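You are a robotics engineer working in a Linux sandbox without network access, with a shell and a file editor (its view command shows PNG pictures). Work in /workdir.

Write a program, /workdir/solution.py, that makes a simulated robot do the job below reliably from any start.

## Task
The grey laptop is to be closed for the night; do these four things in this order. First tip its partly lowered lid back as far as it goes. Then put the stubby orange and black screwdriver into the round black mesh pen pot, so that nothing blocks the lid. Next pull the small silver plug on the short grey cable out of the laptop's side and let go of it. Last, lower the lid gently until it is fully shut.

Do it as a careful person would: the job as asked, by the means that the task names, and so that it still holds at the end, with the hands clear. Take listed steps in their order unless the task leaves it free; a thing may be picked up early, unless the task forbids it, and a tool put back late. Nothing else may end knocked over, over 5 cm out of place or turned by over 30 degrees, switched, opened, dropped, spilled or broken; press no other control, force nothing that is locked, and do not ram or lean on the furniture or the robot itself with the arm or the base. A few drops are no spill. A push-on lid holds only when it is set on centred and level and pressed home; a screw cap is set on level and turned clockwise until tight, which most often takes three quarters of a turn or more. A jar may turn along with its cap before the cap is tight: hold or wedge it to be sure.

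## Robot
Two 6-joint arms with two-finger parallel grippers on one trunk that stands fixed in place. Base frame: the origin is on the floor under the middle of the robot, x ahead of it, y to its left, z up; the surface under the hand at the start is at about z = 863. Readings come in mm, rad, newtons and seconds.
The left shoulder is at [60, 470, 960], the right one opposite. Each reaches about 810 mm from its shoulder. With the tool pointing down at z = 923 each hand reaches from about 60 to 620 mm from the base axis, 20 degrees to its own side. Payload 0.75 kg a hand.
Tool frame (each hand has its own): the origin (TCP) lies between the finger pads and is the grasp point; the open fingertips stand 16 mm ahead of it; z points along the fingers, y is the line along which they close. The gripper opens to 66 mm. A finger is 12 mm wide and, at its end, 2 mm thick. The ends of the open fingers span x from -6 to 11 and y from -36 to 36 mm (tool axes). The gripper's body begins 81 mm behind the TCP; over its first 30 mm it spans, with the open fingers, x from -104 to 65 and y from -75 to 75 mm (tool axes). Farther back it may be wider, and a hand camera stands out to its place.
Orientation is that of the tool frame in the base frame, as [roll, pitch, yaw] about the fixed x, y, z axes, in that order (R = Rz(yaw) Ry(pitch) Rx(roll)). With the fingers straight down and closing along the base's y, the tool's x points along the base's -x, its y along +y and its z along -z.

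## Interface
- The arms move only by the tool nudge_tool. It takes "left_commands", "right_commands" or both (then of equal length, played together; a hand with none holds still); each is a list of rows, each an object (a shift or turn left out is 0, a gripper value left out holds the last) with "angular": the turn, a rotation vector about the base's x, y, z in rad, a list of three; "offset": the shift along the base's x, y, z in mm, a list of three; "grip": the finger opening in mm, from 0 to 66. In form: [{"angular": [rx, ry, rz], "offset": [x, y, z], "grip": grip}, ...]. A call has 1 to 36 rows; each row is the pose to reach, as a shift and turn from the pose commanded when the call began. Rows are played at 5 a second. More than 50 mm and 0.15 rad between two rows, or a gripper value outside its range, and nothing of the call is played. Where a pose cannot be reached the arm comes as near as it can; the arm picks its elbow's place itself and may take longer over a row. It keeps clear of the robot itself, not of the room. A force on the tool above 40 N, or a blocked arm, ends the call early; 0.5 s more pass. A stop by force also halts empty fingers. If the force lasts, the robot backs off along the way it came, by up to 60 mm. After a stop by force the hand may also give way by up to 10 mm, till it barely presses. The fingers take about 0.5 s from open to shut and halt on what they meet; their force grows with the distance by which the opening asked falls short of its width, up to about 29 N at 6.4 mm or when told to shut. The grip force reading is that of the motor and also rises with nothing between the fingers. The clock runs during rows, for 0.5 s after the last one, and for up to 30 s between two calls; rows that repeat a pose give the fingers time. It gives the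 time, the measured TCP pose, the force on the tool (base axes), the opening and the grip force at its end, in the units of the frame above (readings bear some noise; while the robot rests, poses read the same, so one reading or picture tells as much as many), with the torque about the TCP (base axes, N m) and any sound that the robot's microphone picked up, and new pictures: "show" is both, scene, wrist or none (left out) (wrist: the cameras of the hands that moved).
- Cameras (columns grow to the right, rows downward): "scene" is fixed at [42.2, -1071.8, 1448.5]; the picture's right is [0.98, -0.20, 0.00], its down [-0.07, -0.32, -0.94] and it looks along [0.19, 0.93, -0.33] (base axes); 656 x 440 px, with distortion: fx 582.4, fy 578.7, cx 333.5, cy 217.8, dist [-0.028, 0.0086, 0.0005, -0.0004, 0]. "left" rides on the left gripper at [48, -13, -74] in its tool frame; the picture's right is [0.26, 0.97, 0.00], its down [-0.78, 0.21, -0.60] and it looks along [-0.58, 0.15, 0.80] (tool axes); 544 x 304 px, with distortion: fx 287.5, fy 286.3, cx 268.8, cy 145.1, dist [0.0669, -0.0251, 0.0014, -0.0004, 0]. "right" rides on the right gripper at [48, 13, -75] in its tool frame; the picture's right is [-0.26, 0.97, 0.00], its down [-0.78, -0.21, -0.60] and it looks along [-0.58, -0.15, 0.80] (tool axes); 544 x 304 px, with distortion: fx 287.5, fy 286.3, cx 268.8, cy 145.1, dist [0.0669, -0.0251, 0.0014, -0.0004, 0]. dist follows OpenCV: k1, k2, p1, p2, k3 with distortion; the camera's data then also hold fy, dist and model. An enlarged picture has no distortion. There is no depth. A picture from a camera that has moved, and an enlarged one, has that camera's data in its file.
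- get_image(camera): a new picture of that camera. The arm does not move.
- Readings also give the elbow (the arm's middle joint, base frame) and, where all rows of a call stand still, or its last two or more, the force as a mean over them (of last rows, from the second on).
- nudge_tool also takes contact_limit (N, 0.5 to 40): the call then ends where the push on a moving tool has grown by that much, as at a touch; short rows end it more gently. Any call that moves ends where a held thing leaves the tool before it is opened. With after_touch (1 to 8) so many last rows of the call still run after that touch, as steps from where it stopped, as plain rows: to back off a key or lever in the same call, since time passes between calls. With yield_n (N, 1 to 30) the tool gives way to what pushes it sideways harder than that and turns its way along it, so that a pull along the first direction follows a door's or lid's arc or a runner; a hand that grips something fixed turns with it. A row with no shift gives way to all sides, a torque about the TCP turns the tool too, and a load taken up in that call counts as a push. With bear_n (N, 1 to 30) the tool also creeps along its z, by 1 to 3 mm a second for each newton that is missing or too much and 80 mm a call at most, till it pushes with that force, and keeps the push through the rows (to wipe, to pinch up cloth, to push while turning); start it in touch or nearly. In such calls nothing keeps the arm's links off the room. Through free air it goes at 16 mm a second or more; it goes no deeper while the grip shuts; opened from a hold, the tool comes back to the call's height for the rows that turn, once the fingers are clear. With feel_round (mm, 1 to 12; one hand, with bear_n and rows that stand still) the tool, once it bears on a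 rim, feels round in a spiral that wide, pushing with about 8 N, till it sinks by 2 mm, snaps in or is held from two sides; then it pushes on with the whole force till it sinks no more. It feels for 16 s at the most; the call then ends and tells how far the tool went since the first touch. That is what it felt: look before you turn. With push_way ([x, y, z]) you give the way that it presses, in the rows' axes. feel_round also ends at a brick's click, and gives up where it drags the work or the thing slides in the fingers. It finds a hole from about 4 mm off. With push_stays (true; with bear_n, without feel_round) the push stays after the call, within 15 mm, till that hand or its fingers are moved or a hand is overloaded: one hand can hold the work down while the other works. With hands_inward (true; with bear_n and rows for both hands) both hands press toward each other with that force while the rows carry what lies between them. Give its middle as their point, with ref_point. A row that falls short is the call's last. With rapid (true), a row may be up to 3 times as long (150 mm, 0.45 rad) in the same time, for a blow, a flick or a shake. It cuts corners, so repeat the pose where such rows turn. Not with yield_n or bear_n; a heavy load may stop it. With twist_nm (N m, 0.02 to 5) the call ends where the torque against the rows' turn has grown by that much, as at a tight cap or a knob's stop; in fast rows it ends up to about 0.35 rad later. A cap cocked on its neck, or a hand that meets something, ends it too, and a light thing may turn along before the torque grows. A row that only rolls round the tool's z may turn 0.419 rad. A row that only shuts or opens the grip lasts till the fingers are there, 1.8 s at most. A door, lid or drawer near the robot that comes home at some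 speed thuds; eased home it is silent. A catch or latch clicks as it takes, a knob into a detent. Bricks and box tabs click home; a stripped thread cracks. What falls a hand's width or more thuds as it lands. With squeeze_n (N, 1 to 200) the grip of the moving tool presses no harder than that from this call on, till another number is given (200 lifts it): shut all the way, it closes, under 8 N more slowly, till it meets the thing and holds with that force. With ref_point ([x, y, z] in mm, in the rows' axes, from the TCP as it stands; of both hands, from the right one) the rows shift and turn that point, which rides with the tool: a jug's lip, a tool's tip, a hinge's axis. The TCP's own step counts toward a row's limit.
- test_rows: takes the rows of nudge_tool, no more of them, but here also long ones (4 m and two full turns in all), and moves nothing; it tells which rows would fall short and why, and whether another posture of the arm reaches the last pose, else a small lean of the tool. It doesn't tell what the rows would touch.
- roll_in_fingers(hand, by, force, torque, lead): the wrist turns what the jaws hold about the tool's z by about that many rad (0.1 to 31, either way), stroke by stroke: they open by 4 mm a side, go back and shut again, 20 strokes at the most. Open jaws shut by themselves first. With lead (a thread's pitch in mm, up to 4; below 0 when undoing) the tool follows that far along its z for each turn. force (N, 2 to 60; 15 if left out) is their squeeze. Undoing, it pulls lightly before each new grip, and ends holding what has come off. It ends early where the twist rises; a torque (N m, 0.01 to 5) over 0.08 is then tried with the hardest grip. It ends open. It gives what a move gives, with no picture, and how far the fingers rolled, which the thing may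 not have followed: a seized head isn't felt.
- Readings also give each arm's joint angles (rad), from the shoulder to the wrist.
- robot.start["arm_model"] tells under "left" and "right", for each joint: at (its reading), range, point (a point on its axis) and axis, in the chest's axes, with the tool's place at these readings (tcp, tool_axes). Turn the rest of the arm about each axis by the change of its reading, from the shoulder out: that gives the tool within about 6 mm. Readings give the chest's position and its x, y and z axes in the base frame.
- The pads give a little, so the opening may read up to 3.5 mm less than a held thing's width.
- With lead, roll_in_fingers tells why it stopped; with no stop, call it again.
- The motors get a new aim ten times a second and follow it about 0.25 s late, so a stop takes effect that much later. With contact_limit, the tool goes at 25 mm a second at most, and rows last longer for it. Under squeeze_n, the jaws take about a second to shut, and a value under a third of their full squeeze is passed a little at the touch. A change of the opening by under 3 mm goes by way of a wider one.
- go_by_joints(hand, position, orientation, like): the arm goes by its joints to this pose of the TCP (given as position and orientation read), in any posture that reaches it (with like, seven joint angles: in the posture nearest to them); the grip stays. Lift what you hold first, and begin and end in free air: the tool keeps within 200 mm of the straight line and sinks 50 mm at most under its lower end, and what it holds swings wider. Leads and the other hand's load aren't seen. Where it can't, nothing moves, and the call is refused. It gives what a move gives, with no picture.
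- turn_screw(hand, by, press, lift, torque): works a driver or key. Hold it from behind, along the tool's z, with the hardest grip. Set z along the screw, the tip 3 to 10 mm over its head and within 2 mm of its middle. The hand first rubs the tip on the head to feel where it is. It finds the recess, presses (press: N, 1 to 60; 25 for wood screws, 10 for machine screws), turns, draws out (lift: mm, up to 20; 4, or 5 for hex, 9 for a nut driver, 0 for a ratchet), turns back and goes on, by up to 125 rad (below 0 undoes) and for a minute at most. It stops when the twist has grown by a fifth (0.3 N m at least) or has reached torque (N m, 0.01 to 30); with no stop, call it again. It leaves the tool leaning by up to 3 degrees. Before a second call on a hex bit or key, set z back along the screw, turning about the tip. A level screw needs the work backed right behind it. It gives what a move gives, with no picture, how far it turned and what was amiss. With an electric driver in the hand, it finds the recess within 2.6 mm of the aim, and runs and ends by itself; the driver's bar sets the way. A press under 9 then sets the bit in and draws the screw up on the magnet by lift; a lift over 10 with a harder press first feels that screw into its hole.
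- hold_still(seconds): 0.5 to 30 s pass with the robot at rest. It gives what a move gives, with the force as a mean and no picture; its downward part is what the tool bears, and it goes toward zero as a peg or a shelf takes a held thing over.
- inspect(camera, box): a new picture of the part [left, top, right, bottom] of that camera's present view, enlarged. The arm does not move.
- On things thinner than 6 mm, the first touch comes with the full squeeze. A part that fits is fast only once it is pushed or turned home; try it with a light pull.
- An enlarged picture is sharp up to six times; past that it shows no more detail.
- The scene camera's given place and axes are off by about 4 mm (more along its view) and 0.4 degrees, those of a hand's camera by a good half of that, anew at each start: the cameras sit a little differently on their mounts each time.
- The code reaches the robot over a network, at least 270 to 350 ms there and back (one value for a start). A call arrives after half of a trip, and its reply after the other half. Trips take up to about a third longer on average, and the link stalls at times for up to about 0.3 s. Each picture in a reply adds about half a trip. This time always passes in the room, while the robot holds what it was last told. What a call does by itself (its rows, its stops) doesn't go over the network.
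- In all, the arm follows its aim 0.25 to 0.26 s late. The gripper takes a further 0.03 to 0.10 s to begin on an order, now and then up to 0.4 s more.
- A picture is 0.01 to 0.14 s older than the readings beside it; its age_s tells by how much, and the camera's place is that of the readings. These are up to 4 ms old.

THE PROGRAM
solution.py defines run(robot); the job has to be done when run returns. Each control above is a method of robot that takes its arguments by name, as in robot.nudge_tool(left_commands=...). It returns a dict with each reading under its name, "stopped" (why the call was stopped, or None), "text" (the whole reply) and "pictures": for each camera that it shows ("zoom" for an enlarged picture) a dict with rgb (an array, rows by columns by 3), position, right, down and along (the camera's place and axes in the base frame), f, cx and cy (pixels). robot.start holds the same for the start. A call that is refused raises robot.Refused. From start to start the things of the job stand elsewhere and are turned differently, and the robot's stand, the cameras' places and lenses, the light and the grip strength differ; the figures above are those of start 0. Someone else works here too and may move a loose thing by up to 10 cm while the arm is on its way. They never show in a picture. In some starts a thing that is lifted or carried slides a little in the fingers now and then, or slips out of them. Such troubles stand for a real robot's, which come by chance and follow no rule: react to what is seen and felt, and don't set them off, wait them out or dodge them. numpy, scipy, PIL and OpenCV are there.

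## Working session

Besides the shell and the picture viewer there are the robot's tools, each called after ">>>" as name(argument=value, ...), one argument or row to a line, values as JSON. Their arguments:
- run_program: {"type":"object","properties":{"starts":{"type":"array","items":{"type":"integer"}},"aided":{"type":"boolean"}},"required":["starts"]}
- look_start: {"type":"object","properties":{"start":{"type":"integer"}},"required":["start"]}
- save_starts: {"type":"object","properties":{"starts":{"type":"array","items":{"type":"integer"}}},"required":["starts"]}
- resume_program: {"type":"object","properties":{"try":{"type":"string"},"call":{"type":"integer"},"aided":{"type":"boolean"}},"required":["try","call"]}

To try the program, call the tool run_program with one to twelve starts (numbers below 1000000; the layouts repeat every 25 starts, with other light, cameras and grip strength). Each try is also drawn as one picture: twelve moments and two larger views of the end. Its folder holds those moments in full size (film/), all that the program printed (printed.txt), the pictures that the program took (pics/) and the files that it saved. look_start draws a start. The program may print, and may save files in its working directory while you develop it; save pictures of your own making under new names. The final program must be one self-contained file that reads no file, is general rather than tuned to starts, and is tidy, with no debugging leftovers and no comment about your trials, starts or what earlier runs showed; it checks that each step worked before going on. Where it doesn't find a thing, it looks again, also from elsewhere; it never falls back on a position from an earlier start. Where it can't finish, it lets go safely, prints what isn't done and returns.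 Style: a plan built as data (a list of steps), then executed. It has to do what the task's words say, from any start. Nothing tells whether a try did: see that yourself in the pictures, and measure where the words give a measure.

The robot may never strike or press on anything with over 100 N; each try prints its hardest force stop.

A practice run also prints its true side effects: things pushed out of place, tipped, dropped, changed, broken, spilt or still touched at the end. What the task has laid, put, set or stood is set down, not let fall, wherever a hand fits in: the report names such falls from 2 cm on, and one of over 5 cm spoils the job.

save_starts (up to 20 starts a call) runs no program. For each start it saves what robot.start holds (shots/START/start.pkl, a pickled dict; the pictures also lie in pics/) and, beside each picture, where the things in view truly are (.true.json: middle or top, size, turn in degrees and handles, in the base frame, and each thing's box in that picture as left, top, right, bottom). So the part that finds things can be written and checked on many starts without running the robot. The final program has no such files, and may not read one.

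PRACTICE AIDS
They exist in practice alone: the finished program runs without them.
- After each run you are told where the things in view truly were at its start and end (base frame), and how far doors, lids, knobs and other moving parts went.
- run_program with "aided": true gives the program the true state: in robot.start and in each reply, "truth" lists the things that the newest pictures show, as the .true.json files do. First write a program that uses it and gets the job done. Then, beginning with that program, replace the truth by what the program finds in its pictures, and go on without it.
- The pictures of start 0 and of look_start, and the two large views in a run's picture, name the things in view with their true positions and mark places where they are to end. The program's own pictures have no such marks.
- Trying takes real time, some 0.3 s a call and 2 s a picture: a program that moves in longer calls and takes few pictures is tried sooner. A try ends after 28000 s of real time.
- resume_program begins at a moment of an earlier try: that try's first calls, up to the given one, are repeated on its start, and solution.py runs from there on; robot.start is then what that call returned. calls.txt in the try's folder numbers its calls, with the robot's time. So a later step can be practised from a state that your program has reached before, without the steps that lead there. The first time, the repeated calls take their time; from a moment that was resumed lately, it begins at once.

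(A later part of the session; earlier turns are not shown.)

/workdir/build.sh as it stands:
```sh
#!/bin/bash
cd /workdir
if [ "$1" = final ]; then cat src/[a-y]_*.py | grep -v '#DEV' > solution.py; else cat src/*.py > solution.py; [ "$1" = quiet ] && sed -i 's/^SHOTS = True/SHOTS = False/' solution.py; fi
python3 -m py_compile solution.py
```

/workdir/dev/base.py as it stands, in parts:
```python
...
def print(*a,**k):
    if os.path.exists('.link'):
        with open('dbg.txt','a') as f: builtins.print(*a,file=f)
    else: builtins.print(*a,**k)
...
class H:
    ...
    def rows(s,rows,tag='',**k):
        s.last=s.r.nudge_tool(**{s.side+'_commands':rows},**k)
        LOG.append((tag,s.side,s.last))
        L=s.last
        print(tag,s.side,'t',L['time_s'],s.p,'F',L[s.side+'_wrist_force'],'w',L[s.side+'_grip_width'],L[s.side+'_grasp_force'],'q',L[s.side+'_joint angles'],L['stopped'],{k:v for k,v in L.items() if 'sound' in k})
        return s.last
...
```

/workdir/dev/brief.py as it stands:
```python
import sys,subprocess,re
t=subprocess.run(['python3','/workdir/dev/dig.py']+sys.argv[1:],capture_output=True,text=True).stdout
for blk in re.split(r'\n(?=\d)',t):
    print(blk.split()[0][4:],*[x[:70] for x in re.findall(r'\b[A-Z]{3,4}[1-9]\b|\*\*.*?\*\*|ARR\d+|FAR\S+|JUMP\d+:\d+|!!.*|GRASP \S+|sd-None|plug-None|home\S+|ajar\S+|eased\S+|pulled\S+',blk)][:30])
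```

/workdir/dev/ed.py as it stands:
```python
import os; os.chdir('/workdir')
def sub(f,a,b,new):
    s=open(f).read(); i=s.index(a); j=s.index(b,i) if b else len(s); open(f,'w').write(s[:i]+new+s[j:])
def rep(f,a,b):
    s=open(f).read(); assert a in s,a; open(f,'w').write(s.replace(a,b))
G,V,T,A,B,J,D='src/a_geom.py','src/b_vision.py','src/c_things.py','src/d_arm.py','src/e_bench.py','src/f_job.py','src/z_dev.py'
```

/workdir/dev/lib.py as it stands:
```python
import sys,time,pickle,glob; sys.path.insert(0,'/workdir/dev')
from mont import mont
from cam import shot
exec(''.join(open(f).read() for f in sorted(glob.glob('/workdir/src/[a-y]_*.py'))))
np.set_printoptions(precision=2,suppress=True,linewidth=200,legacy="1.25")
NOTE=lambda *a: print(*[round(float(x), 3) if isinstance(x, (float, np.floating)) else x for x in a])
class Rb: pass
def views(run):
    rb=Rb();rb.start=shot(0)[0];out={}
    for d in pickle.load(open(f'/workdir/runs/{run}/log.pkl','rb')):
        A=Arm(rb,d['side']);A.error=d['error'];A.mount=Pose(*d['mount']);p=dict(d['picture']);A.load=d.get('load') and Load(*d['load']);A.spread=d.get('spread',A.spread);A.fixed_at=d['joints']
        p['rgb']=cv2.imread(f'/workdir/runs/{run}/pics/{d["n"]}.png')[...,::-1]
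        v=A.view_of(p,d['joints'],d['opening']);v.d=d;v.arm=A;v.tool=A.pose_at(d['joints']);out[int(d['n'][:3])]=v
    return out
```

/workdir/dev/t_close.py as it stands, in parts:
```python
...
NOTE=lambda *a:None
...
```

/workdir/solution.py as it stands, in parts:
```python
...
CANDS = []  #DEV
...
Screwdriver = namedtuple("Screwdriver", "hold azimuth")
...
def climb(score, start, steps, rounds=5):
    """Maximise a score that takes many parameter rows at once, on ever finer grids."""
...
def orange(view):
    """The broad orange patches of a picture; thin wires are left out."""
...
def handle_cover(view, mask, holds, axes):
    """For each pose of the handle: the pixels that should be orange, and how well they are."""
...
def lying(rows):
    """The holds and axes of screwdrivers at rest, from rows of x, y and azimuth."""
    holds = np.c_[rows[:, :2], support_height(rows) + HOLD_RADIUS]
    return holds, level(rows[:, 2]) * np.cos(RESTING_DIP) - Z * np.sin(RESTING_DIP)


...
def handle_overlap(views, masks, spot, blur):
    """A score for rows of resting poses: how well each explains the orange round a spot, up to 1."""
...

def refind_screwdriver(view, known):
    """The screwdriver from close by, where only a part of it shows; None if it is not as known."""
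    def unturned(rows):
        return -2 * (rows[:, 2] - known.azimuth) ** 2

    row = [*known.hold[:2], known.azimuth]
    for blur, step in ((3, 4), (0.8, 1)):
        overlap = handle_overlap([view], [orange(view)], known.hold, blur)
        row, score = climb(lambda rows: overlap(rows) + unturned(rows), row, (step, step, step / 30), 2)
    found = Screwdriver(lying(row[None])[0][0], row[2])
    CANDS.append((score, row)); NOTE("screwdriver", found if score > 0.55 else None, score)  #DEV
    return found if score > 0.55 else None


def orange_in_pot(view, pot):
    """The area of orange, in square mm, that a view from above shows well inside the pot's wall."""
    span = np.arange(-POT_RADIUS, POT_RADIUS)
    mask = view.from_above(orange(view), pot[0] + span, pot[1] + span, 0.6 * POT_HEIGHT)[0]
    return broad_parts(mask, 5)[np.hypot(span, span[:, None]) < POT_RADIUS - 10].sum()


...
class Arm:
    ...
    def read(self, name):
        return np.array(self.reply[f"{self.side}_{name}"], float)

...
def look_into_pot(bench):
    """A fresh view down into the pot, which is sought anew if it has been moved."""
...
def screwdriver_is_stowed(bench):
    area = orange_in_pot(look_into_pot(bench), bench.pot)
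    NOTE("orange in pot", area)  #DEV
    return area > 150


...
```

>>> run_program(
  starts=[453,494,456,402,429,419,464,400],
)

```text
start 453: the program ran to its end; ended at 239 s after 115 calls; force stops 0; side effects: none; picture: runs/033_start453/film.png
truly, at the start (base frame, mm): laptop lid middle [425.0, 103.0, 975.0], turned to 70.0 degrees (shut 0.0, open 130.0); stubby screwdriver middle [292.0, 125.0, 892.0], turned 111.0 degrees; pen pot top [275.0, -123.0, 867.0], turned -90.0 degrees; silver adapter plug middle [480.0, -53.0, 870.0], turned 23.0 degrees; ring mint middle [443.0, -404.0, 990.0], turned -90.0 degrees; cardboard shuttle plate middle [465.0, -435.0, 990.0], turned to -0.0 degrees (shut -60.0, open 110.0); cardboard mint feeder middle [478.0, -456.0, 985.0], turned -90.0 degrees; yellow sensor jumper wire middle [383.0, -320.0, 954.0]; orange sensor jumper wire middle [392.0, -323.0, 947.0]; brown servo wire middle [369.0, -506.0, 896.0]; red servo wire middle [369.0, -509.0, 896.0]; yellow servo wire middle [370.0, -512.0, 895.0]; violet sensor jumper wire middle [401.0, -315.0, 944.0]; grey sensor jumper wire middle [409.0, -318.0, 943.0]; teal link wire middle [341.0, -331.0, 909.0]; teal servo jumper wire middle [337.0, -401.0, 882.0]
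truly, at the end (base frame, mm): laptop lid middle [360.0, 75.0, 880.0], turned to -0.0 degrees (shut 0.0, open 130.0); stubby screwdriver middle [276.0, -117.0, 906.0], turned 74.0 degrees; pen pot top [275.0, -123.0, 867.0], turned -90.0 degrees; silver adapter plug middle [495.0, -77.0, 867.0], turned 21.0 degrees; ring mint middle [443.0, -404.0, 990.0], turned -90.0 degrees; yellow sensor jumper wire middle [383.0, -320.0, 954.0]; cardboard shuttle plate middle [465.0, -435.0, 990.0], turned to -0.0 degrees (shut -60.0, open 110.0); orange sensor jumper wire middle [392.0, -323.0, 947.0]; cardboard mint feeder middle [478.0, -456.0, 985.0], turned -90.0 degrees; orange link wire middle [306.0, -292.0, 924.0]; purple link wire middle [293.0, -286.0, 922.0]; violet sensor jumper wire middle [401.0, -315.0, 944.0]; teal link wire middle [341.0, -331.0, 909.0]; grey sensor jumper wire middle [409.0, -318.0, 943.0]; tall yellow link wire middle [322.0, -279.0, 924.0]; long blue link wire middle [351.0, -285.0, 924.0]
truly, parts that move: laptop lid turns from 0 (shut) to 130 (open) degrees: 70 at the start, -0 to 130 on the way, -0 at the end; cardboard shuttle plate turns from -60 (shut) to 110 (open) degrees: -0 at the start, -0 to -0 on the way, -0 at the end; space key slides from 0 (shut) to 1 (open) mm: -0 at the start, -0 to -0 on the way, -0 at the end; menu key slides from 0 (shut) to 1 (open) mm: -0 at the start, -0 to -0 on the way, -0 at the end; v key slides from 0 (shut) to 1 (open) mm: -0 at the start, -0 to -0 on the way, -0 at the end; b key slides from 0 (shut) to 1 (open) mm: -0 at the start, -0 to -0 on the way, -0 at the end; c key slides from 0 (shut) to 1 (open) mm: -0 at the start, -0 to -0 on the way, -0 at the end; left alt key slides from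 0 (shut) to 1 (open) mm: -0 at the start, -0 to -0 on the way, -0 at the end

start 494: the program ran to its end; ended at 291 s after 136 calls; force stops 0; side effects: none; picture: runs/033_start494/film.png
truly, at the start (base frame, mm): laptop lid middle [475.0, 53.0, 975.0], turned to 70.0 degrees (shut 0.0, open 130.0); stubby screwdriver middle [358.0, -15.0, 892.0], turned 170.0 degrees; pen pot top [325.0, -173.0, 867.0], turned -90.0 degrees; silver adapter plug middle [530.0, -103.0, 870.0], turned 23.0 degrees; pen pot middle [325.0, -173.0, 912.0], turned -90.0 degrees; brown header bridge wire middle [320.0, -237.0, 899.0]; rear white controller jumper wire middle [372.0, -292.0, 933.0]; orange hook clip jumper wire middle [322.0, -266.0, 899.0]; grey ground jumper wire middle [387.0, -286.0, 931.0]; front white controller jumper wire middle [371.0, -296.0, 925.0]; red supply jumper wire middle [376.0, -300.0, 926.0]; front blue controller jumper wire middle [382.0, -301.0, 927.0]; brown header bridge's front pin middle [310.0, -268.0, 888.0], turned -63.0 degrees; orange signal jumper wire middle [388.0, -294.0, 922.0]; green controller jumper wire middle [395.0, -283.0, 919.0]; red hook clip middle [301.0, -231.0, 874.0], turned -97.0 degrees
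truly, at the end (base frame, mm): laptop lid middle [410.0, 25.0, 880.0], turned to -0.0 degrees (shut 0.0, open 130.0); stubby screwdriver middle [331.0, -175.0, 906.0], turned -9.0 degrees; pen pot top [325.0, -173.0, 867.0], turned -90.0 degrees; silver adapter plug middle [541.0, -128.0, 867.0], turned 23.0 degrees; orange link wire middle [356.0, -342.0, 924.0]; purple link wire middle [343.0, -336.0, 922.0]; yellow sensor jumper wire middle [433.0, -370.0, 954.0]; tall yellow link wire middle [372.0, -329.0, 924.0]; rear white controller jumper wire middle [372.0, -292.0, 933.0]; orange sensor jumper wire middle [442.0, -373.0, 947.0]; red supply jumper wire middle [376.0, -300.0, 926.0]; front white controller jumper wire middle [371.0, -296.0, 925.0]; front blue controller jumper wire middle [382.0, -301.0, 927.0]; long blue link wire middle [401.0, -335.0, 924.0]; teal controller jumper wire middle [373.0, -306.0, 920.0]; teal link wire middle [391.0, -381.0, 909.0]
truly, parts that move: laptop lid turns from 0 (shut) to 130 (open) degrees: 70 at the start, -0 to 130 on the way, -0 at the end; space key slides from 0 (shut) to 1 (open) mm: -0 at the start, -0 to -0 on the way, -0 at the end; menu key slides from 0 (shut) to 1 (open) mm: -0 at the start, -0 to -0 on the way, -0 at the end; v key slides from 0 (shut) to 1 (open) mm: -0 at the start, -0 to -0 on the way, -0 at the end; b key slides from 0 (shut) to 1 (open) mm: -0 at the start, -0 to -0 on the way, -0 at the end; c key slides from 0 (shut) to 1 (open) mm: -0 at the start, -0 to -0 on the way, -0 at the end; left alt key slides from 0 (shut) to 1 (open) mm: -0 at the start, -0 to -0 on the way, -0 at the end; n key slides from 0 (shut) to 1 (open) mm: -0 at the start, -0 to -0 on the way, -0 at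 the end

start 456: the program ran to its end; ended at 270 s after 124 calls; force stops 0; side effects: none; picture: runs/033_start456/film.png
truly, at the start (base frame, mm): laptop lid middle [425.0, 53.0, 975.0], turned to 70.0 degrees (shut 0.0, open 130.0); stubby screwdriver middle [270.0, 56.0, 892.0], turned 96.0 degrees; pen pot top [275.0, -173.0, 867.0], turned -90.0 degrees; silver adapter plug middle [480.0, -103.0, 870.0], turned 23.0 degrees; pen pot middle [275.0, -173.0, 912.0], turned -90.0 degrees; rear white controller jumper wire middle [322.0, -292.0, 933.0]; brown header bridge wire middle [270.0, -237.0, 899.0]; grey ground jumper wire middle [337.0, -286.0, 931.0]; fn key middle [300.0, 139.0, 876.0], slid to -0.0 (shut 0.0, open 1.0); left ctrl key middle [307.0, 122.0, 876.0], slid to -0.0 (shut 0.0, open 1.0); left alt key middle [315.0, 104.0, 876.0], slid to -0.0 (shut 0.0, open 1.0); left shift key middle [321.0, 135.0, 876.0], slid to -0.0 (shut 0.0, open 1.0); menu key middle [323.0, 84.0, 876.0], slid to -0.0 (shut 0.0, open 1.0); front white controller jumper wire middle [321.0, -296.0, 925.0]; z key middle [333.0, 107.0, 876.0], slid to -0.0 (shut 0.0, open 1.0); caps key middle [335.0, 146.0, 876.0], slid to -0.0 (shut 0.0, open 1.0)
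truly, at the end (base frame, mm): laptop lid middle [360.0, 25.0, 880.0], turned to -0.0 degrees (shut 0.0, open 130.0); stubby screwdriver middle [276.0, -167.0, 906.0], turned 78.0 degrees; pen pot top [275.0, -173.0, 867.0], turned -90.0 degrees; yellow sensor jumper wire middle [383.0, -370.0, 954.0]; orange link wire middle [305.0, -342.0, 924.0]; orange sensor jumper wire middle [392.0, -373.0, 947.0]; ring mint middle [443.0, -455.0, 990.0], turned -90.0 degrees; purple link wire middle [293.0, -336.0, 922.0]; tall yellow link wire middle [322.0, -329.0, 924.0]; violet sensor jumper wire middle [401.0, -365.0, 944.0]; rear white controller jumper wire middle [322.0, -292.0, 933.0]; long blue link wire middle [351.0, -335.0, 924.0]; grey sensor jumper wire middle [409.0, -368.0, 943.0]; red supply jumper wire middle [326.0, -300.0, 926.0]; front blue controller jumper wire middle [332.0, -301.0, 927.0]; teal link wire middle [341.0, -381.0, 909.0]
truly, parts that move: laptop lid turns from 0 (shut) to 130 (open) degrees: 70 at the start, -0 to 130 on the way, -0 at the end; fn key slides from 0 (shut) to 1 (open) mm: -0 at the start, -0 to -0 on the way, -0 at the end; left ctrl key slides from 0 (shut) to 1 (open) mm: -0 at the start, -0 to -0 on the way, -0 at the end; left alt key slides from 0 (shut) to 1 (open) mm: -0 at the start, -0 to -0 on the way, -0 at the end; left shift key slides from 0 (shut) to 1 (open) mm: -0 at the start, -0 to -0 on the way, -0 at the end; menu key slides from 0 (shut) to 1 (open) mm: -0 at the start, -0 to -0 on the way, -0 at the end; z key slides from 0 (shut) to 1 (open) mm: -0 at the start, -0 to -0 on the way, -0 at the end; caps key slides from 0 (shut) to 1 (open) mm: -0 at the start, -0 to -0 on the way, -0 at the end

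start 402: the program ran to its end; ended at 240 s after 112 calls; force stops 0; side effects: none; picture: runs/033_start402/film.png
truly, at the start (base frame, mm): laptop lid middle [425.0, 103.0, 975.0], turned to 70.0 degrees (shut 0.0, open 130.0); stubby screwdriver middle [318.0, 59.0, 892.0], turned 49.0 degrees; pen pot top [275.0, -123.0, 867.0], turned -90.0 degrees; silver adapter plug middle [480.0, -53.0, 870.0], turned 23.0 degrees; ring mint middle [443.0, -404.0, 990.0], turned -90.0 degrees; cardboard shuttle plate middle [465.0, -435.0, 990.0], turned to -0.0 degrees (shut -60.0, open 110.0); cardboard mint feeder middle [478.0, -456.0, 985.0], turned -90.0 degrees; yellow sensor jumper wire middle [383.0, -320.0, 954.0]; orange sensor jumper wire middle [392.0, -323.0, 947.0]; brown servo wire middle [369.0, -506.0, 896.0]; red servo wire middle [369.0, -509.0, 896.0]; yellow servo wire middle [370.0, -512.0, 895.0]; violet sensor jumper wire middle [401.0, -315.0, 944.0]; grey sensor jumper wire middle [409.0, -318.0, 943.0]; teal link wire middle [341.0, -331.0, 909.0]; teal servo jumper wire middle [337.0, -401.0, 882.0]
truly, at the end (base frame, mm): laptop lid middle [361.0, 75.0, 880.0], turned to -0.0 degrees (shut 0.0, open 130.0); stubby screwdriver middle [281.0, -122.0, 906.0], turned 12.0 degrees; pen pot top [275.0, -123.0, 867.0], turned -90.0 degrees; silver adapter plug middle [493.0, -78.0, 867.0], turned 22.0 degrees; ring mint middle [443.0, -404.0, 990.0], turned -90.0 degrees; yellow sensor jumper wire middle [383.0, -320.0, 954.0]; orange sensor jumper wire middle [392.0, -323.0, 947.0]; cardboard shuttle plate middle [465.0, -435.0, 990.0], turned to -0.0 degrees (shut -60.0, open 110.0); orange link wire middle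 [306.0, -292.0, 924.0]; cardboard mint feeder middle [478.0, -456.0, 985.0], turned -90.0 degrees; purple link wire middle [293.0, -286.0, 922.0]; violet sensor jumper wire middle [401.0, -315.0, 944.0]; tall yellow link wire middle [322.0, -279.0, 924.0]; teal link wire middle [341.0, -331.0, 909.0]; grey sensor jumper wire middle [409.0, -318.0, 943.0]; long blue link wire middle [351.0, -285.0, 924.0]
truly, parts that move: laptop lid turns from 0 (shut) to 130 (open) degrees: 70 at the start, -0 to 130 on the way, -0 at the end; cardboard shuttle plate turns from -60 (shut) to 110 (open) degrees: -0 at the start, -0 to -0 on the way, -0 at the end; space key slides from 0 (shut) to 1 (open) mm: -0 at the start, -0 to -0 on the way, -0 at the end; menu key slides from 0 (shut) to 1 (open) mm: -0 at the start, -0 to -0 on the way, -0 at the end; v key slides from 0 (shut) to 1 (open) mm: -0 at the start, -0 to -0 on the way, -0 at the end; b key slides from 0 (shut) to 1 (open) mm: -0 at the start, -0 to -0 on the way, -0 at the end; c key slides from 0 (shut) to 1 (open) mm: -0 at the start, -0 to -0 on the way, -0 at the end; n key slides from 0 (shut) to 1 (open) mm: -0 at the start, -0 to -0 on the way, -0 at the end

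start 429: the program ran to its end; ended at 230 s after 112 calls; force stops 0; side effects: none; picture: runs/033_start429/film.png
truly, at the start (base frame, mm): laptop lid middle [425.0, 53.0, 975.0], turned to 70.0 degrees (shut 0.0, open 130.0); stubby screwdriver middle [275.0, 63.0, 892.0], turned 81.0 degrees; pen pot top [275.0, -173.0, 867.0], turned -90.0 degrees; silver adapter plug middle [480.0, -103.0, 870.0], turned 23.0 degrees; ring mint middle [443.0, -454.0, 990.0], turned -90.0 degrees; cardboard shuttle plate middle [465.0, -485.0, 990.0], turned to -0.0 degrees (shut -60.0, open 110.0); cardboard mint feeder middle [478.0, -506.0, 985.0], turned -90.0 degrees; yellow sensor jumper wire middle [383.0, -370.0, 954.0]; orange sensor jumper wire middle [392.0, -373.0, 947.0]; violet sensor jumper wire middle [401.0, -365.0, 944.0]; grey sensor jumper wire middle [409.0, -368.0, 943.0]; teal link wire middle [341.0, -381.0, 909.0]; orange link wire middle [306.0, -342.0, 924.0]; purple link wire middle [293.0, -336.0, 922.0]; tall yellow link wire middle [322.0, -329.0, 924.0]; long blue link wire middle [351.0, -335.0, 924.0]
truly, at the end (base frame, mm): laptop lid middle [361.0, 25.0, 880.0], turned to -0.0 degrees (shut 0.0, open 130.0); stubby screwdriver middle [279.0, -168.0, 906.0], turned 54.0 degrees; pen pot top [275.0, -173.0, 867.0], turned -90.0 degrees; silver adapter plug middle [491.0, -127.0, 867.0], turned 22.0 degrees; yellow sensor jumper wire middle [383.0, -370.0, 954.0]; ring mint middle [443.0, -454.0, 990.0], turned -90.0 degrees; orange sensor jumper wire middle [392.0, -373.0, 947.0]; orange link wire middle [306.0, -342.0, 924.0]; purple link wire middle [293.0, -336.0, 922.0]; violet sensor jumper wire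 middle [401.0, -365.0, 944.0]; tall yellow link wire middle [322.0, -329.0, 924.0]; grey sensor jumper wire middle [409.0, -368.0, 943.0]; long blue link wire middle [351.0, -335.0, 924.0]; rear white controller jumper wire middle [322.0, -292.0, 933.0]; teal link wire middle [341.0, -381.0, 909.0]; cardboard shuttle plate middle [465.0, -485.0, 990.0], turned to -0.0 degrees (shut -60.0, open 110.0)
truly, parts that move: laptop lid turns from 0 (shut) to 130 (open) degrees: 70 at the start, -0 to 130 on the way, -0 at the end; cardboard shuttle plate turns from -60 (shut) to 110 (open) degrees: -0 at the start, -0 to -0 on the way, -0 at the end; space key slides from 0 (shut) to 1 (open) mm: -0 at the start, -0 to -0 on the way, -0 at the end; menu key slides from 0 (shut) to 1 (open) mm: -0 at the start, -0 to -0 on the way, -0 at the end; b key slides from 0 (shut) to 1 (open) mm: -0 at the start, -0 to -0 on the way, -0 at the end; v key slides from 0 (shut) to 1 (open) mm: -0 at the start, -0 to -0 on the way, -0 at the end; right alt key slides from 0 (shut) to 1 (open) mm: -0 at the start, -0 to -0 on the way, -0 at the end; n key slides from 0 (shut) to 1 (open) mm: -0 at the start, -0 to -0 on the way, -0 at the end

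start 419: the program ran to its end; ended at 287 s after 139 calls; force stops 0; side effects: none; picture: runs/033_start419/film.png
truly, at the start (base frame, mm): laptop lid middle [475.0, 53.0, 975.0], turned to 70.0 degrees (shut 0.0, open 130.0); stubby screwdriver middle [358.0, -15.0, 892.0], turned 170.0 degrees; ring mint middle [493.0, -454.0, 990.0], turned -90.0 degrees; yellow sensor jumper wire middle [433.0, -370.0, 954.0]; orange link wire middle [356.0, -342.0, 924.0]; orange sensor jumper wire middle [442.0, -373.0, 947.0]; cardboard shuttle plate middle [515.0, -485.0, 990.0], turned to -0.0 degrees (shut -60.0, open 110.0); purple link wire middle [343.0, -336.0, 922.0]; cardboard mint feeder middle [528.0, -506.0, 985.0], turned -90.0 degrees; teal link wire middle [391.0, -381.0, 909.0]; tall yellow link wire middle [372.0, -329.0, 924.0]; grey sensor jumper wire middle [459.0, -368.0, 943.0]; black binding post nut middle [345.0, -418.0, 880.0], turned -90.0 degrees; long blue link wire middle [401.0, -335.0, 924.0]; teal servo jumper wire middle [387.0, -451.0, 882.0]; yellow binding post nut middle [367.0, -409.0, 880.0], turned -90.0 degrees
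truly, at the end (base frame, mm): laptop lid middle [410.0, 25.0, 880.0], turned to -0.0 degrees (shut 0.0, open 130.0); orange link wire middle [356.0, -342.0, 924.0]; purple link wire middle [343.0, -336.0, 922.0]; yellow sensor jumper wire middle [433.0, -370.0, 954.0]; tall yellow link wire middle [372.0, -329.0, 924.0]; rear white controller jumper wire middle [372.0, -292.0, 933.0]; orange sensor jumper wire middle [442.0, -373.0, 947.0]; red supply jumper wire middle [376.0, -300.0, 926.0]; front white controller jumper wire middle [371.0, -296.0, 925.0]; front blue controller jumper wire middle [382.0, -301.0, 927.0]; long blue link wire middle [401.0, -335.0, 924.0]; teal controller jumper wire middle [373.0, -306.0, 920.0]; teal link wire middle [391.0, -381.0, 909.0]; grey ground jumper wire middle [387.0, -286.0, 931.0]; lilac link wire middle [378.0, -311.0, 916.0]; ring mint middle [493.0, -454.0, 990.0], turned -90.0 degrees
truly, parts that move: laptop lid turns from 0 (shut) to 130 (open) degrees: 70 at the start, -0 to 130 on the way, -0 at the end; cardboard shuttle plate turns from -60 (shut) to 110 (open) degrees: -0 at the start, -0 to -0 on the way, -0 at the end; space key slides from 0 (shut) to 1 (open) mm: -0 at the start, -0 to -0 on the way, -0 at the end; menu key slides from 0 (shut) to 1 (open) mm: -0 at the start, -0 to -0 on the way, -0 at the end; v key slides from 0 (shut) to 1 (open) mm: -0 at the start, -0 to -0 on the way, -0 at the end; b key slides from 0 (shut) to 1 (open) mm: -0 at the start, -0 to -0 on the way, -0 at the end; c key slides from 0 (shut) to 1 (open) mm: -0 at the start, -0 to -0 on the way, -0 at the end; left alt key slides from 0 (shut) to 1 (open) mm: -0 at the start, -0 to -0 on the way, -0 at the end

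start 464: the program ran to its end; ended at 238 s after 112 calls; force stops 0; side effects: none; picture: runs/033_start464/film.png
truly, at the start (base frame, mm): laptop lid middle [475.0, 103.0, 975.0], turned to 70.0 degrees (shut 0.0, open 130.0); stubby screwdriver middle [344.0, 91.0, 892.0], turned 71.0 degrees; pen pot top [325.0, -123.0, 867.0], turned -90.0 degrees; ring mint middle [493.0, -404.0, 990.0], turned -90.0 degrees; cardboard shuttle plate middle [515.0, -435.0, 990.0], turned to -0.0 degrees (shut -60.0, open 110.0); cardboard mint feeder middle [528.0, -456.0, 985.0], turned -90.0 degrees; yellow sensor jumper wire middle [433.0, -320.0, 954.0]; brown servo wire middle [419.0, -506.0, 896.0]; red servo wire middle [419.0, -509.0, 896.0]; yellow servo wire middle [420.0, -512.0, 895.0]; teal servo jumper wire middle [387.0, -401.0, 882.0]; orange link wire middle [356.0, -292.0, 924.0]; teal link wire middle [391.0, -331.0, 909.0]; blue servo jumper wire middle [381.0, -406.0, 878.0]; black binding post nut middle [345.0, -368.0, 880.0], turned -90.0 degrees; purple link wire middle [343.0, -286.0, 922.0]
truly, at the end (base frame, mm): laptop lid middle [410.0, 75.0, 880.0], turned to -0.0 degrees (shut 0.0, open 130.0); stubby screwdriver middle [325.0, -117.0, 906.0], turned 95.0 degrees; pen pot top [325.0, -123.0, 867.0], turned -90.0 degrees; orange link wire middle [356.0, -292.0, 924.0]; yellow sensor jumper wire middle [433.0, -320.0, 954.0]; purple link wire middle [343.0, -286.0, 922.0]; ring mint middle [493.0, -404.0, 990.0], turned -90.0 degrees; orange sensor jumper wire middle [442.0, -323.0, 947.0]; tall yellow link wire middle [372.0, -279.0, 924.0]; teal link wire middle [391.0, -331.0, 909.0]; long blue link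 wire middle [401.0, -285.0, 924.0]; black binding post nut middle [345.0, -368.0, 880.0], turned -90.0 degrees; violet sensor jumper wire middle [451.0, -315.0, 944.0]; rear white controller jumper wire middle [372.0, -242.0, 933.0]; cardboard shuttle plate middle [515.0, -435.0, 990.0], turned to -0.0 degrees (shut -60.0, open 110.0); red supply jumper wire middle [376.0, -250.0, 926.0]
truly, parts that move: laptop lid turns from 0 (shut) to 130 (open) degrees: 70 at the start, -0 to 130 on the way, -0 at the end; cardboard shuttle plate turns from -60 (shut) to 110 (open) degrees: -0 at the start, -0 to -0 on the way, -0 at the end; space key slides from 0 (shut) to 1 (open) mm: -0 at the start, -0 to -0 on the way, -0 at the end; menu key slides from 0 (shut) to 1 (open) mm: -0 at the start, -0 to -0 on the way, -0 at the end; v key slides from 0 (shut) to 1 (open) mm: -0 at the start, -0 to -0 on the way, -0 at the end; b key slides from 0 (shut) to 1 (open) mm: -0 at the start, -0 to -0 on the way, -0 at the end; c key slides from 0 (shut) to 1 (open) mm: -0 at the start, -0 to -0 on the way, -0 at the end; n key slides from 0 (shut) to 1 (open) mm: -0 at the start, -0 to -0 on the way, -0 at the end

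start 400: the program ran to its end; ended at 373 s after 163 calls; force stops 0; side effects: none; picture: runs/033_start400/film.png
truly, at the start (base frame, mm): laptop lid middle [425.0, 53.0, 975.0], turned to 70.0 degrees (shut 0.0, open 130.0); stubby screwdriver middle [310.0, 4.0, 892.0], turned -136.0 degrees; pen pot top [275.0, -173.0, 867.0], turned -90.0 degrees; silver adapter plug middle [480.0, -103.0, 870.0], turned 23.0 degrees; pen pot middle [275.0, -173.0, 912.0], turned -90.0 degrees; rear white controller jumper wire middle [322.0, -292.0, 933.0]; grey ground jumper wire middle [337.0, -286.0, 931.0]; brown header bridge wire middle [270.0, -237.0, 899.0]; front white controller jumper wire middle [321.0, -296.0, 925.0]; red supply jumper wire middle [326.0, -300.0, 926.0]; front blue controller jumper wire middle [332.0, -301.0, 927.0]; green controller jumper wire middle [344.0, -283.0, 919.0]; orange signal jumper wire middle [338.0, -294.0, 922.0]; orange hook clip jumper wire middle [272.0, -266.0, 899.0]; violet controller jumper wire middle [353.0, -274.0, 916.0]; brown controller jumper wire middle [350.0, -285.0, 917.0]
truly, at the end (base frame, mm): laptop lid middle [360.0, 25.0, 880.0], turned to -0.0 degrees (shut 0.0, open 130.0); stubby screwdriver middle [275.0, -175.0, 913.0], turned 57.0 degrees; silver adapter plug middle [491.0, -129.0, 867.0], turned 22.0 degrees; yellow sensor jumper wire middle [383.0, -370.0, 954.0]; ring mint middle [443.0, -455.0, 990.0], turned -90.0 degrees; orange sensor jumper wire middle [392.0, -373.0, 947.0]; orange link wire middle [305.0, -342.0, 924.0]; purple link wire middle [293.0, -336.0, 922.0]; tall yellow link wire middle [322.0, -329.0, 924.0]; violet sensor jumper wire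 middle [401.0, -365.0, 944.0]; rear white controller jumper wire middle [322.0, -292.0, 933.0]; grey sensor jumper wire middle [409.0, -368.0, 943.0]; long blue link wire middle [351.0, -335.0, 924.0]; teal link wire middle [341.0, -381.0, 909.0]; red supply jumper wire middle [326.0, -300.0, 926.0]; front blue controller jumper wire middle [332.0, -301.0, 927.0]
truly, parts that move: laptop lid turns from 0 (shut) to 130 (open) degrees: 70 at the start, -0 to 130 on the way, -0 at the end; space key slides from 0 (shut) to 1 (open) mm: -0 at the start, -0 to -0 on the way, -0 at the end; menu key slides from 0 (shut) to 1 (open) mm: -0 at the start, -0 to -0 on the way, -0 at the end; v key slides from 0 (shut) to 1 (open) mm: -0 at the start, -0 to -0 on the way, -0 at the end; b key slides from 0 (shut) to 1 (open) mm: -0 at the start, -0 to -0 on the way, -0 at the end; c key slides from 0 (shut) to 1 (open) mm: -0 at the start, -0 to -0 on the way, -0 at the end; left alt key slides from 0 (shut) to 1 (open) mm: -0 at the start, -0 to -0 on the way, -0 at the end; n key slides from 0 (shut) to 1 (open) mm: -0 at the start, -0 to -0 on the way, -0 at the end
```

```bash
cd /workdir && python3 dev/brief.py 033; grep "ODD" runs/033*/dbg.txt | grep -v "'heard: pop'\]" | cut -c1-220; grep "^orange in\|^laptop" runs/033*/dbg.txt | cut -c10-120; grep -h "^plug" runs/033_start{419,456,464}/dbg.txt | cut -c1-100;  grep -v "^  fix\|arrival\|  pic" runs/033_start400/dbg.txt | sed -n '/^grasp right 38/,/^STEP pull/p' | cut -c1-150
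```

```text
start400 FARlT[-16,5,7,71,1.0,0.11] FARrT[-16,-1,2,126,0.899,0.13] GRASP l0>y85,59° **#63 ['heard: click', 'stopped in row 4 (left hand): the held thing l GRASP l0>y85,59° GRASP r38 pulled[-0.8,-27.7,0.0,10.1] ajar[2.8] eased[-0.1] home[-0.2]
start402 FARlT[2,11,-4,70,0.997,0.11] FARrT[-12,-2,2,127,0.895,0.13] GRASP r33 pulled[1.1,-30.2,-0.9,10.0] ajar[1.7] eased[-0.1] home[-0.1]
start419 FARlT[39,18,3,71,1.0,0.1] FARrT[26,25,7,125,0.885,0.17] GRASP r-12>y-40,-40° GRASP r38 pulled[0.3,-28.8,1.6,9.9] ajar[1.7] eased[-0.3] home[-0.2]
start429 FARlT[15,7,7,73,0.95,0.12] FARrT[15,-7,3,129,0.895,0.12] GRASP r38 pulled[-0.4,-26.6,-0.5,10.0] ajar[1.8] eased[-0.0] home[0.1]
start453 FARlT[-8,-8,6,71,1.0,0.11] FARrT[-10,-5,2,128,0.889,0.13] GRASP r38 JUMP100:5 pulled[0.9,-30.3,0.1,9.9] ajar[1.4] eased[0.0] home[0.0]
start456 FARlT[-1,21,-4,71,0.982,0.11] FARrT[-4,-2,-1,128,0.94,0.17] GRASP r38 **#53 ['heard: click, click, click, click']** sd-None GRASP r38 **#72 ['heard: click, click']** pulled[-0.1,-29.9,-1.2,9.8] ajar[2.4] eased[-0.0] home[-0.1]
start464 FARlT[-5,8,11,73,0.916,0.11] FARrT[-23,15,6,127,0.935,0.16] GRASP r38 pulled[-0.1,-27.5,-1.0,10.0] ajar[2.3] eased[0.0] home[-0.1]
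start494 FARlT[0,9,5,71,0.992,0.1] FARrT[-4,12,6,128,0.932,0.14] GRASP r-12>y-40,-40° GRASP r38 pulled[-0.9,-28.4,-0.9,10.0] ajar[1.8] eased[-0.2] home[-0.3]
runs/033_start400/dbg.txt:   #63 146.2 l 4 [-128.4   10.3   69.5] w 0.0 F [-2.6, 4.8, -1.6] ODD ['heard: click', 'stopped in row 4 (left hand): the held thing left the tool; the commanded pose is now the measured one']
runs/033_start456/dbg.txt:   #53 122.2 r 18 [-195.3    0.3   90.4] w 49.0 F [7.9, 15.0, -0.2] ODD ['heard: click, click, click, click']
runs/033_start456/dbg.txt:   #72 158.8 r 3 [-127.7    3.3   36.5] w 36.2 F [2.9, 5.9, -0.2] ODD ['heard: click, click']
start400/dbg.txt:laptop (array([447.34,  64.09, 863.  ]), 22.773158728953465, 70.66533019932282)
start400/dbg.txt:orange in pot 955.751
start402/dbg.txt:laptop (array([456.82, 120.58, 863.  ]), 24.0773451894511, 70.78900366983777)
start402/dbg.txt:orange in pot 886.452
start419/dbg.txt:laptop None
start419/dbg.txt:laptop (array([535.13,  91.22, 863.  ]), 22.29372418393322, 71.55970567654715)
start419/dbg.txt:orange in pot 870.67
start429/dbg.txt:laptop (array([462.33,  71.44, 863.  ]), 23.362576492581628, 70.80677241517422)
start429/dbg.txt:orange in pot 836.129
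start453/dbg.txt:laptop (array([455.14, 104.95, 863.  ]), 22.50329289943039, 70.46347140054353)
start453/dbg.txt:orange in pot 849.727
start456/dbg.txt:laptop (array([459.29,  70.61, 863.  ]), 21.786676265251938, 71.46932497441995)
start456/dbg.txt:orange in pot 790.69
start464/dbg.txt:laptop None
start464/dbg.txt:laptop (array([498.2 , 116.29, 863.  ]), 22.580879151939445, 70.46104057451764)
start464/dbg.txt:orange in pot 763.631
start494/dbg.txt:laptop (array([505.88,  64.35, 863.  ]), 22.196609569417284, 71.36487018007296)
start494/dbg.txt:orange in pot 811.493
plug Plug(middle=array([ -43.5, -161.5,    7. ]), turn=0.0) 1.029
plug Plug(middle=array([ -43.5, -162. ,    7. ]), turn=0.0) 1.134
plug Plug(middle=array([ -43.5, -162. ,    7. ]), turn=0.0) 1.147
plug Plug(middle=array([ -42.5, -189.5,    7. ]), turn=0.0) 0.606
plug Plug(middle=array([ -43. , -161.5,    7. ]), turn=0.0) 1.148
plug Plug(middle=array([ -43. , -161.5,    7. ]), turn=0.0) 1.311
plug Plug(middle=array([ -43., -161.,    7.]), turn=0.0) 1.307
plug Plug(middle=array([ -43.5, -190. ,    7. ]), turn=0.0) 0.668
plug Plug(middle=array([ -40., -160.,    7.]), turn=0.0) 0.97
plug Plug(middle=array([ -43.5, -162. ,    7. ]), turn=0.0) 1.141
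plug Plug(middle=array([ -43.5, -162. ,    7. ]), turn=0.0) 1.132
plug Plug(middle=array([ -43. , -191.5,    7. ]), turn=0.0) 0.56
grasp right 38.0 0.0 None roll 0.0
   #106 249.6 r 3 [-230.5   72.6  172.5] w 48.9 F [5.3, 20.5, 8.5] 
   #107 252.7 r 11 [-199.4   54.3   90.7] w 48.9 F [7.3, 19.0, -0.8] 
screwdriver Screwdriver(hold=array([-182.16,   84.32,   29.3 ]), azimuth=1.0166666666666668) 0.926
   #109 255.6 r 3 [-197.1   61.    75.8] w 48.9 F [1.2, 1.0, 6.3] 
screwdriver Screwdriver(hold=array([-182.16,   84.32,   29.3 ]), azimuth=1.0333333333333334) 0.949
   #111 259.1 r 5 [-184.6   82.7   37.5] w 48.9 F [-6.9, -15.4, 2.9] 
   #112 260.4 r 2 [-183.    82.7   36.3] w 48.9 F [1.6, 5.0, 6.1] 
at pick [0.77 1.04 0.54]
   #113 261.9 r 3 [-182.9   81.6   35.2] w 35.7 F [0.0, 2.6, 0.0] 
   #114 263.4 r 3 [-183.4   80.6   38.5] w 35.7 F [3.4, 6.0, -7.4] 
   #115 264.9 r 3 [-183.4   80.5   38.3] w 35.1 F [-0.4, -1.4, -3.3] 
   #116 266.7 r 4 [-184.2   80.8   65.3] w 35.1 F [-1.2, -0.5, -11.0] 
   #117 270.9 r 16 [-280.2 -161.7  213. ] w 34.9 F [1.7, 2.1, -7.2] 
   #118 272.9 r 6 [-280.6 -161.8  156.9] w 34.4 F [1.9, 2.3, 7.1] 
  rim shown 0.362
pot [-260. -145.    5.] 0.301 [0.44620484, 0.08289478] 0.0
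   #120 276.1 r 4 [-264.5 -153.5  126.8] w 34.4 F [-9.5, -14.8, -4.0] 
  rim shown 0.59
pot [-262. -145.    5.] 0.357 [0.5240148, 0.10634732] 0.0
   #122 279.5 r 6 [-265.7 -151.6   89.2] w 34.4 F [2.0, 2.8, 5.6] 
in pot [ 0.51  0.4  -0.91]
   #123 281.0 r 3 [-265.5 -151.9   88.5] w 41.2 F [-1.6, -1.0, 0.5] 
   #124 283.3 r 7 [-248.9 -142.2  150.6] w 41.4 F [-11.6, -15.5, -6.7] 
   #125 284.8 r 3 [-248.3 -142.9  150.1] w 65.9 F [-1.4, -2.3, -2.0] 
   #126 286.6 r 4 [-265.5 -136.2  226.9] w 65.9 F [0.5, -0.9, -8.7] 
pot [-261. -149.    5.] 0.406 [0.45060927, 0.3388752] 0.186
orange in pot 955.751
STEP pull the plug 0
```

```bash
cd /workdir && python3 - <<'E'
exec(open('dev/ed.py').read())
sub(T,"def refind_screwdriver(","def orange_in_pot(",'''def refind_screwdriver(view, known):
    """The screwdriver from close by, or None if it has gone; as known if too little is in view to tell."""
    def unturned(rows):
        return -2 * (rows[:, 2] - known.azimuth) ** 2

    mask, row = orange(view), np.r_[known.hold[:2], known.azimuth]
    in_view, _ = handle_cover(view, mask, *lying(row[None]))
    if in_view[0] < 300:
        return known
    for blur, step in ((3, 4), (0.8, 1)):
        overlap = handle_overlap([view], [mask], known.hold, blur)
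        row, score = climb(lambda rows: overlap(rows) + unturned(rows), row, (step, step, step / 30), 2)
    CANDS.append((score, row)); NOTE("screwdriver", Screwdriver(lying(row[None])[0][0], row[2]) if score > 0.55 else None, score)  #DEV
    return Screwdriver(lying(row[None])[0][0], row[2]) if score > 0.55 else None


''')
rep(J,'''    area = orange_in_pot(look_into_pot(bench), bench.pot)
    NOTE("orange in pot", area)  #DEV
    return area > 150''','''    view = look_into_pot(bench)
    NOTE("orange in pot", orange_in_pot(view, bench.pot))  #DEV
    return orange_in_pot(view, bench.pot) > 150''')
E
./build.sh final; python3 - <<'E'
import ast,re,builtins
s=open('/workdir/solution.py').read();t=ast.parse(s)
defs={n.name for n in ast.walk(t) if isinstance(n,(ast.FunctionDef,ast.ClassDef))}|{n.id for n in ast.walk(t) if isinstance(n,ast.Name) and isinstance(n.ctx,ast.Store)}|{(a.asname or a.name) for n in ast.walk(t) if isinstance(n,(ast.Import,ast.ImportFrom)) for a in n.names}|{n.arg for n in ast.walk(t) if isinstance(n,ast.arg)}
used={n.id for n in ast.walk(t) if isinstance(n,ast.Name) and isinstance(n.ctx,ast.Load)}
attrs={n.attr for n in ast.walk(t) if isinstance(n,ast.Attribute)}
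print('unused',defs-used-attrs,'undefined',used-defs-set(dir(builtins)))
E
awk 'length>108' solution.py; grep -n -i "print\|open(\|pickle\|trial\|DEV\|NOTE" solution.py; OMP_NUM_THREADS=1 python3 dev/t_close.py 2>&1 | cut -c1-110 | sed -n '5,22p'; cp solution.py /tmp/final1.py
```

```text
unused {'run', '__init__', '_'} undefined {'trouble'}
1424:            print(f"Stopped: {trouble}. Not done: {', '.join(left.name for left in PLAN[number:])}.")
(0.0, '033_start456', 72, [0.0, 0.0], 0, 0.0, 35)
(0.71, '023_start321', 104, [1.3, 0.7], -1, 0.34, 24)
(0.72, '023_start321', 69, [1.9, -0.5], 1, 0.39, 24)
(0.72, '023_start321', 120, [1.5, -0.4], 0, 0.41, 16)
(0.73, '015_start21', 55, [1.4, -0.4], 0, 0.35, 23)
(0.73, '023_start321', 86, [1.9, -0.5], 1, 0.4, 23)
(0.73, '023_start321', 136, [1.5, -0.4], 1, 0.41, 21)
(0.73, '023_start321', 152, [1.7, 0.6], 0, 0.39, 20)
(0.74, '013_start21', 55, [1.4, -0.4], 0, 0.38, 18)
(0.74, '017_start21', 71, [1.4, -0.4], 0, 0.38, 20)
233
[[ 0.71 -3.8  -2.9  -5.    0.34 16.  ]
 [ 0.76 -2.4  -1.4  -2.    0.42 22.  ]
 [ 0.92 -0.4  -0.1   0.    0.73 29.  ]
 [ 0.95  1.4   1.14  1.    0.78 32.  ]
 [ 0.96  4.    3.    6.    0.79 35.  ]]
```

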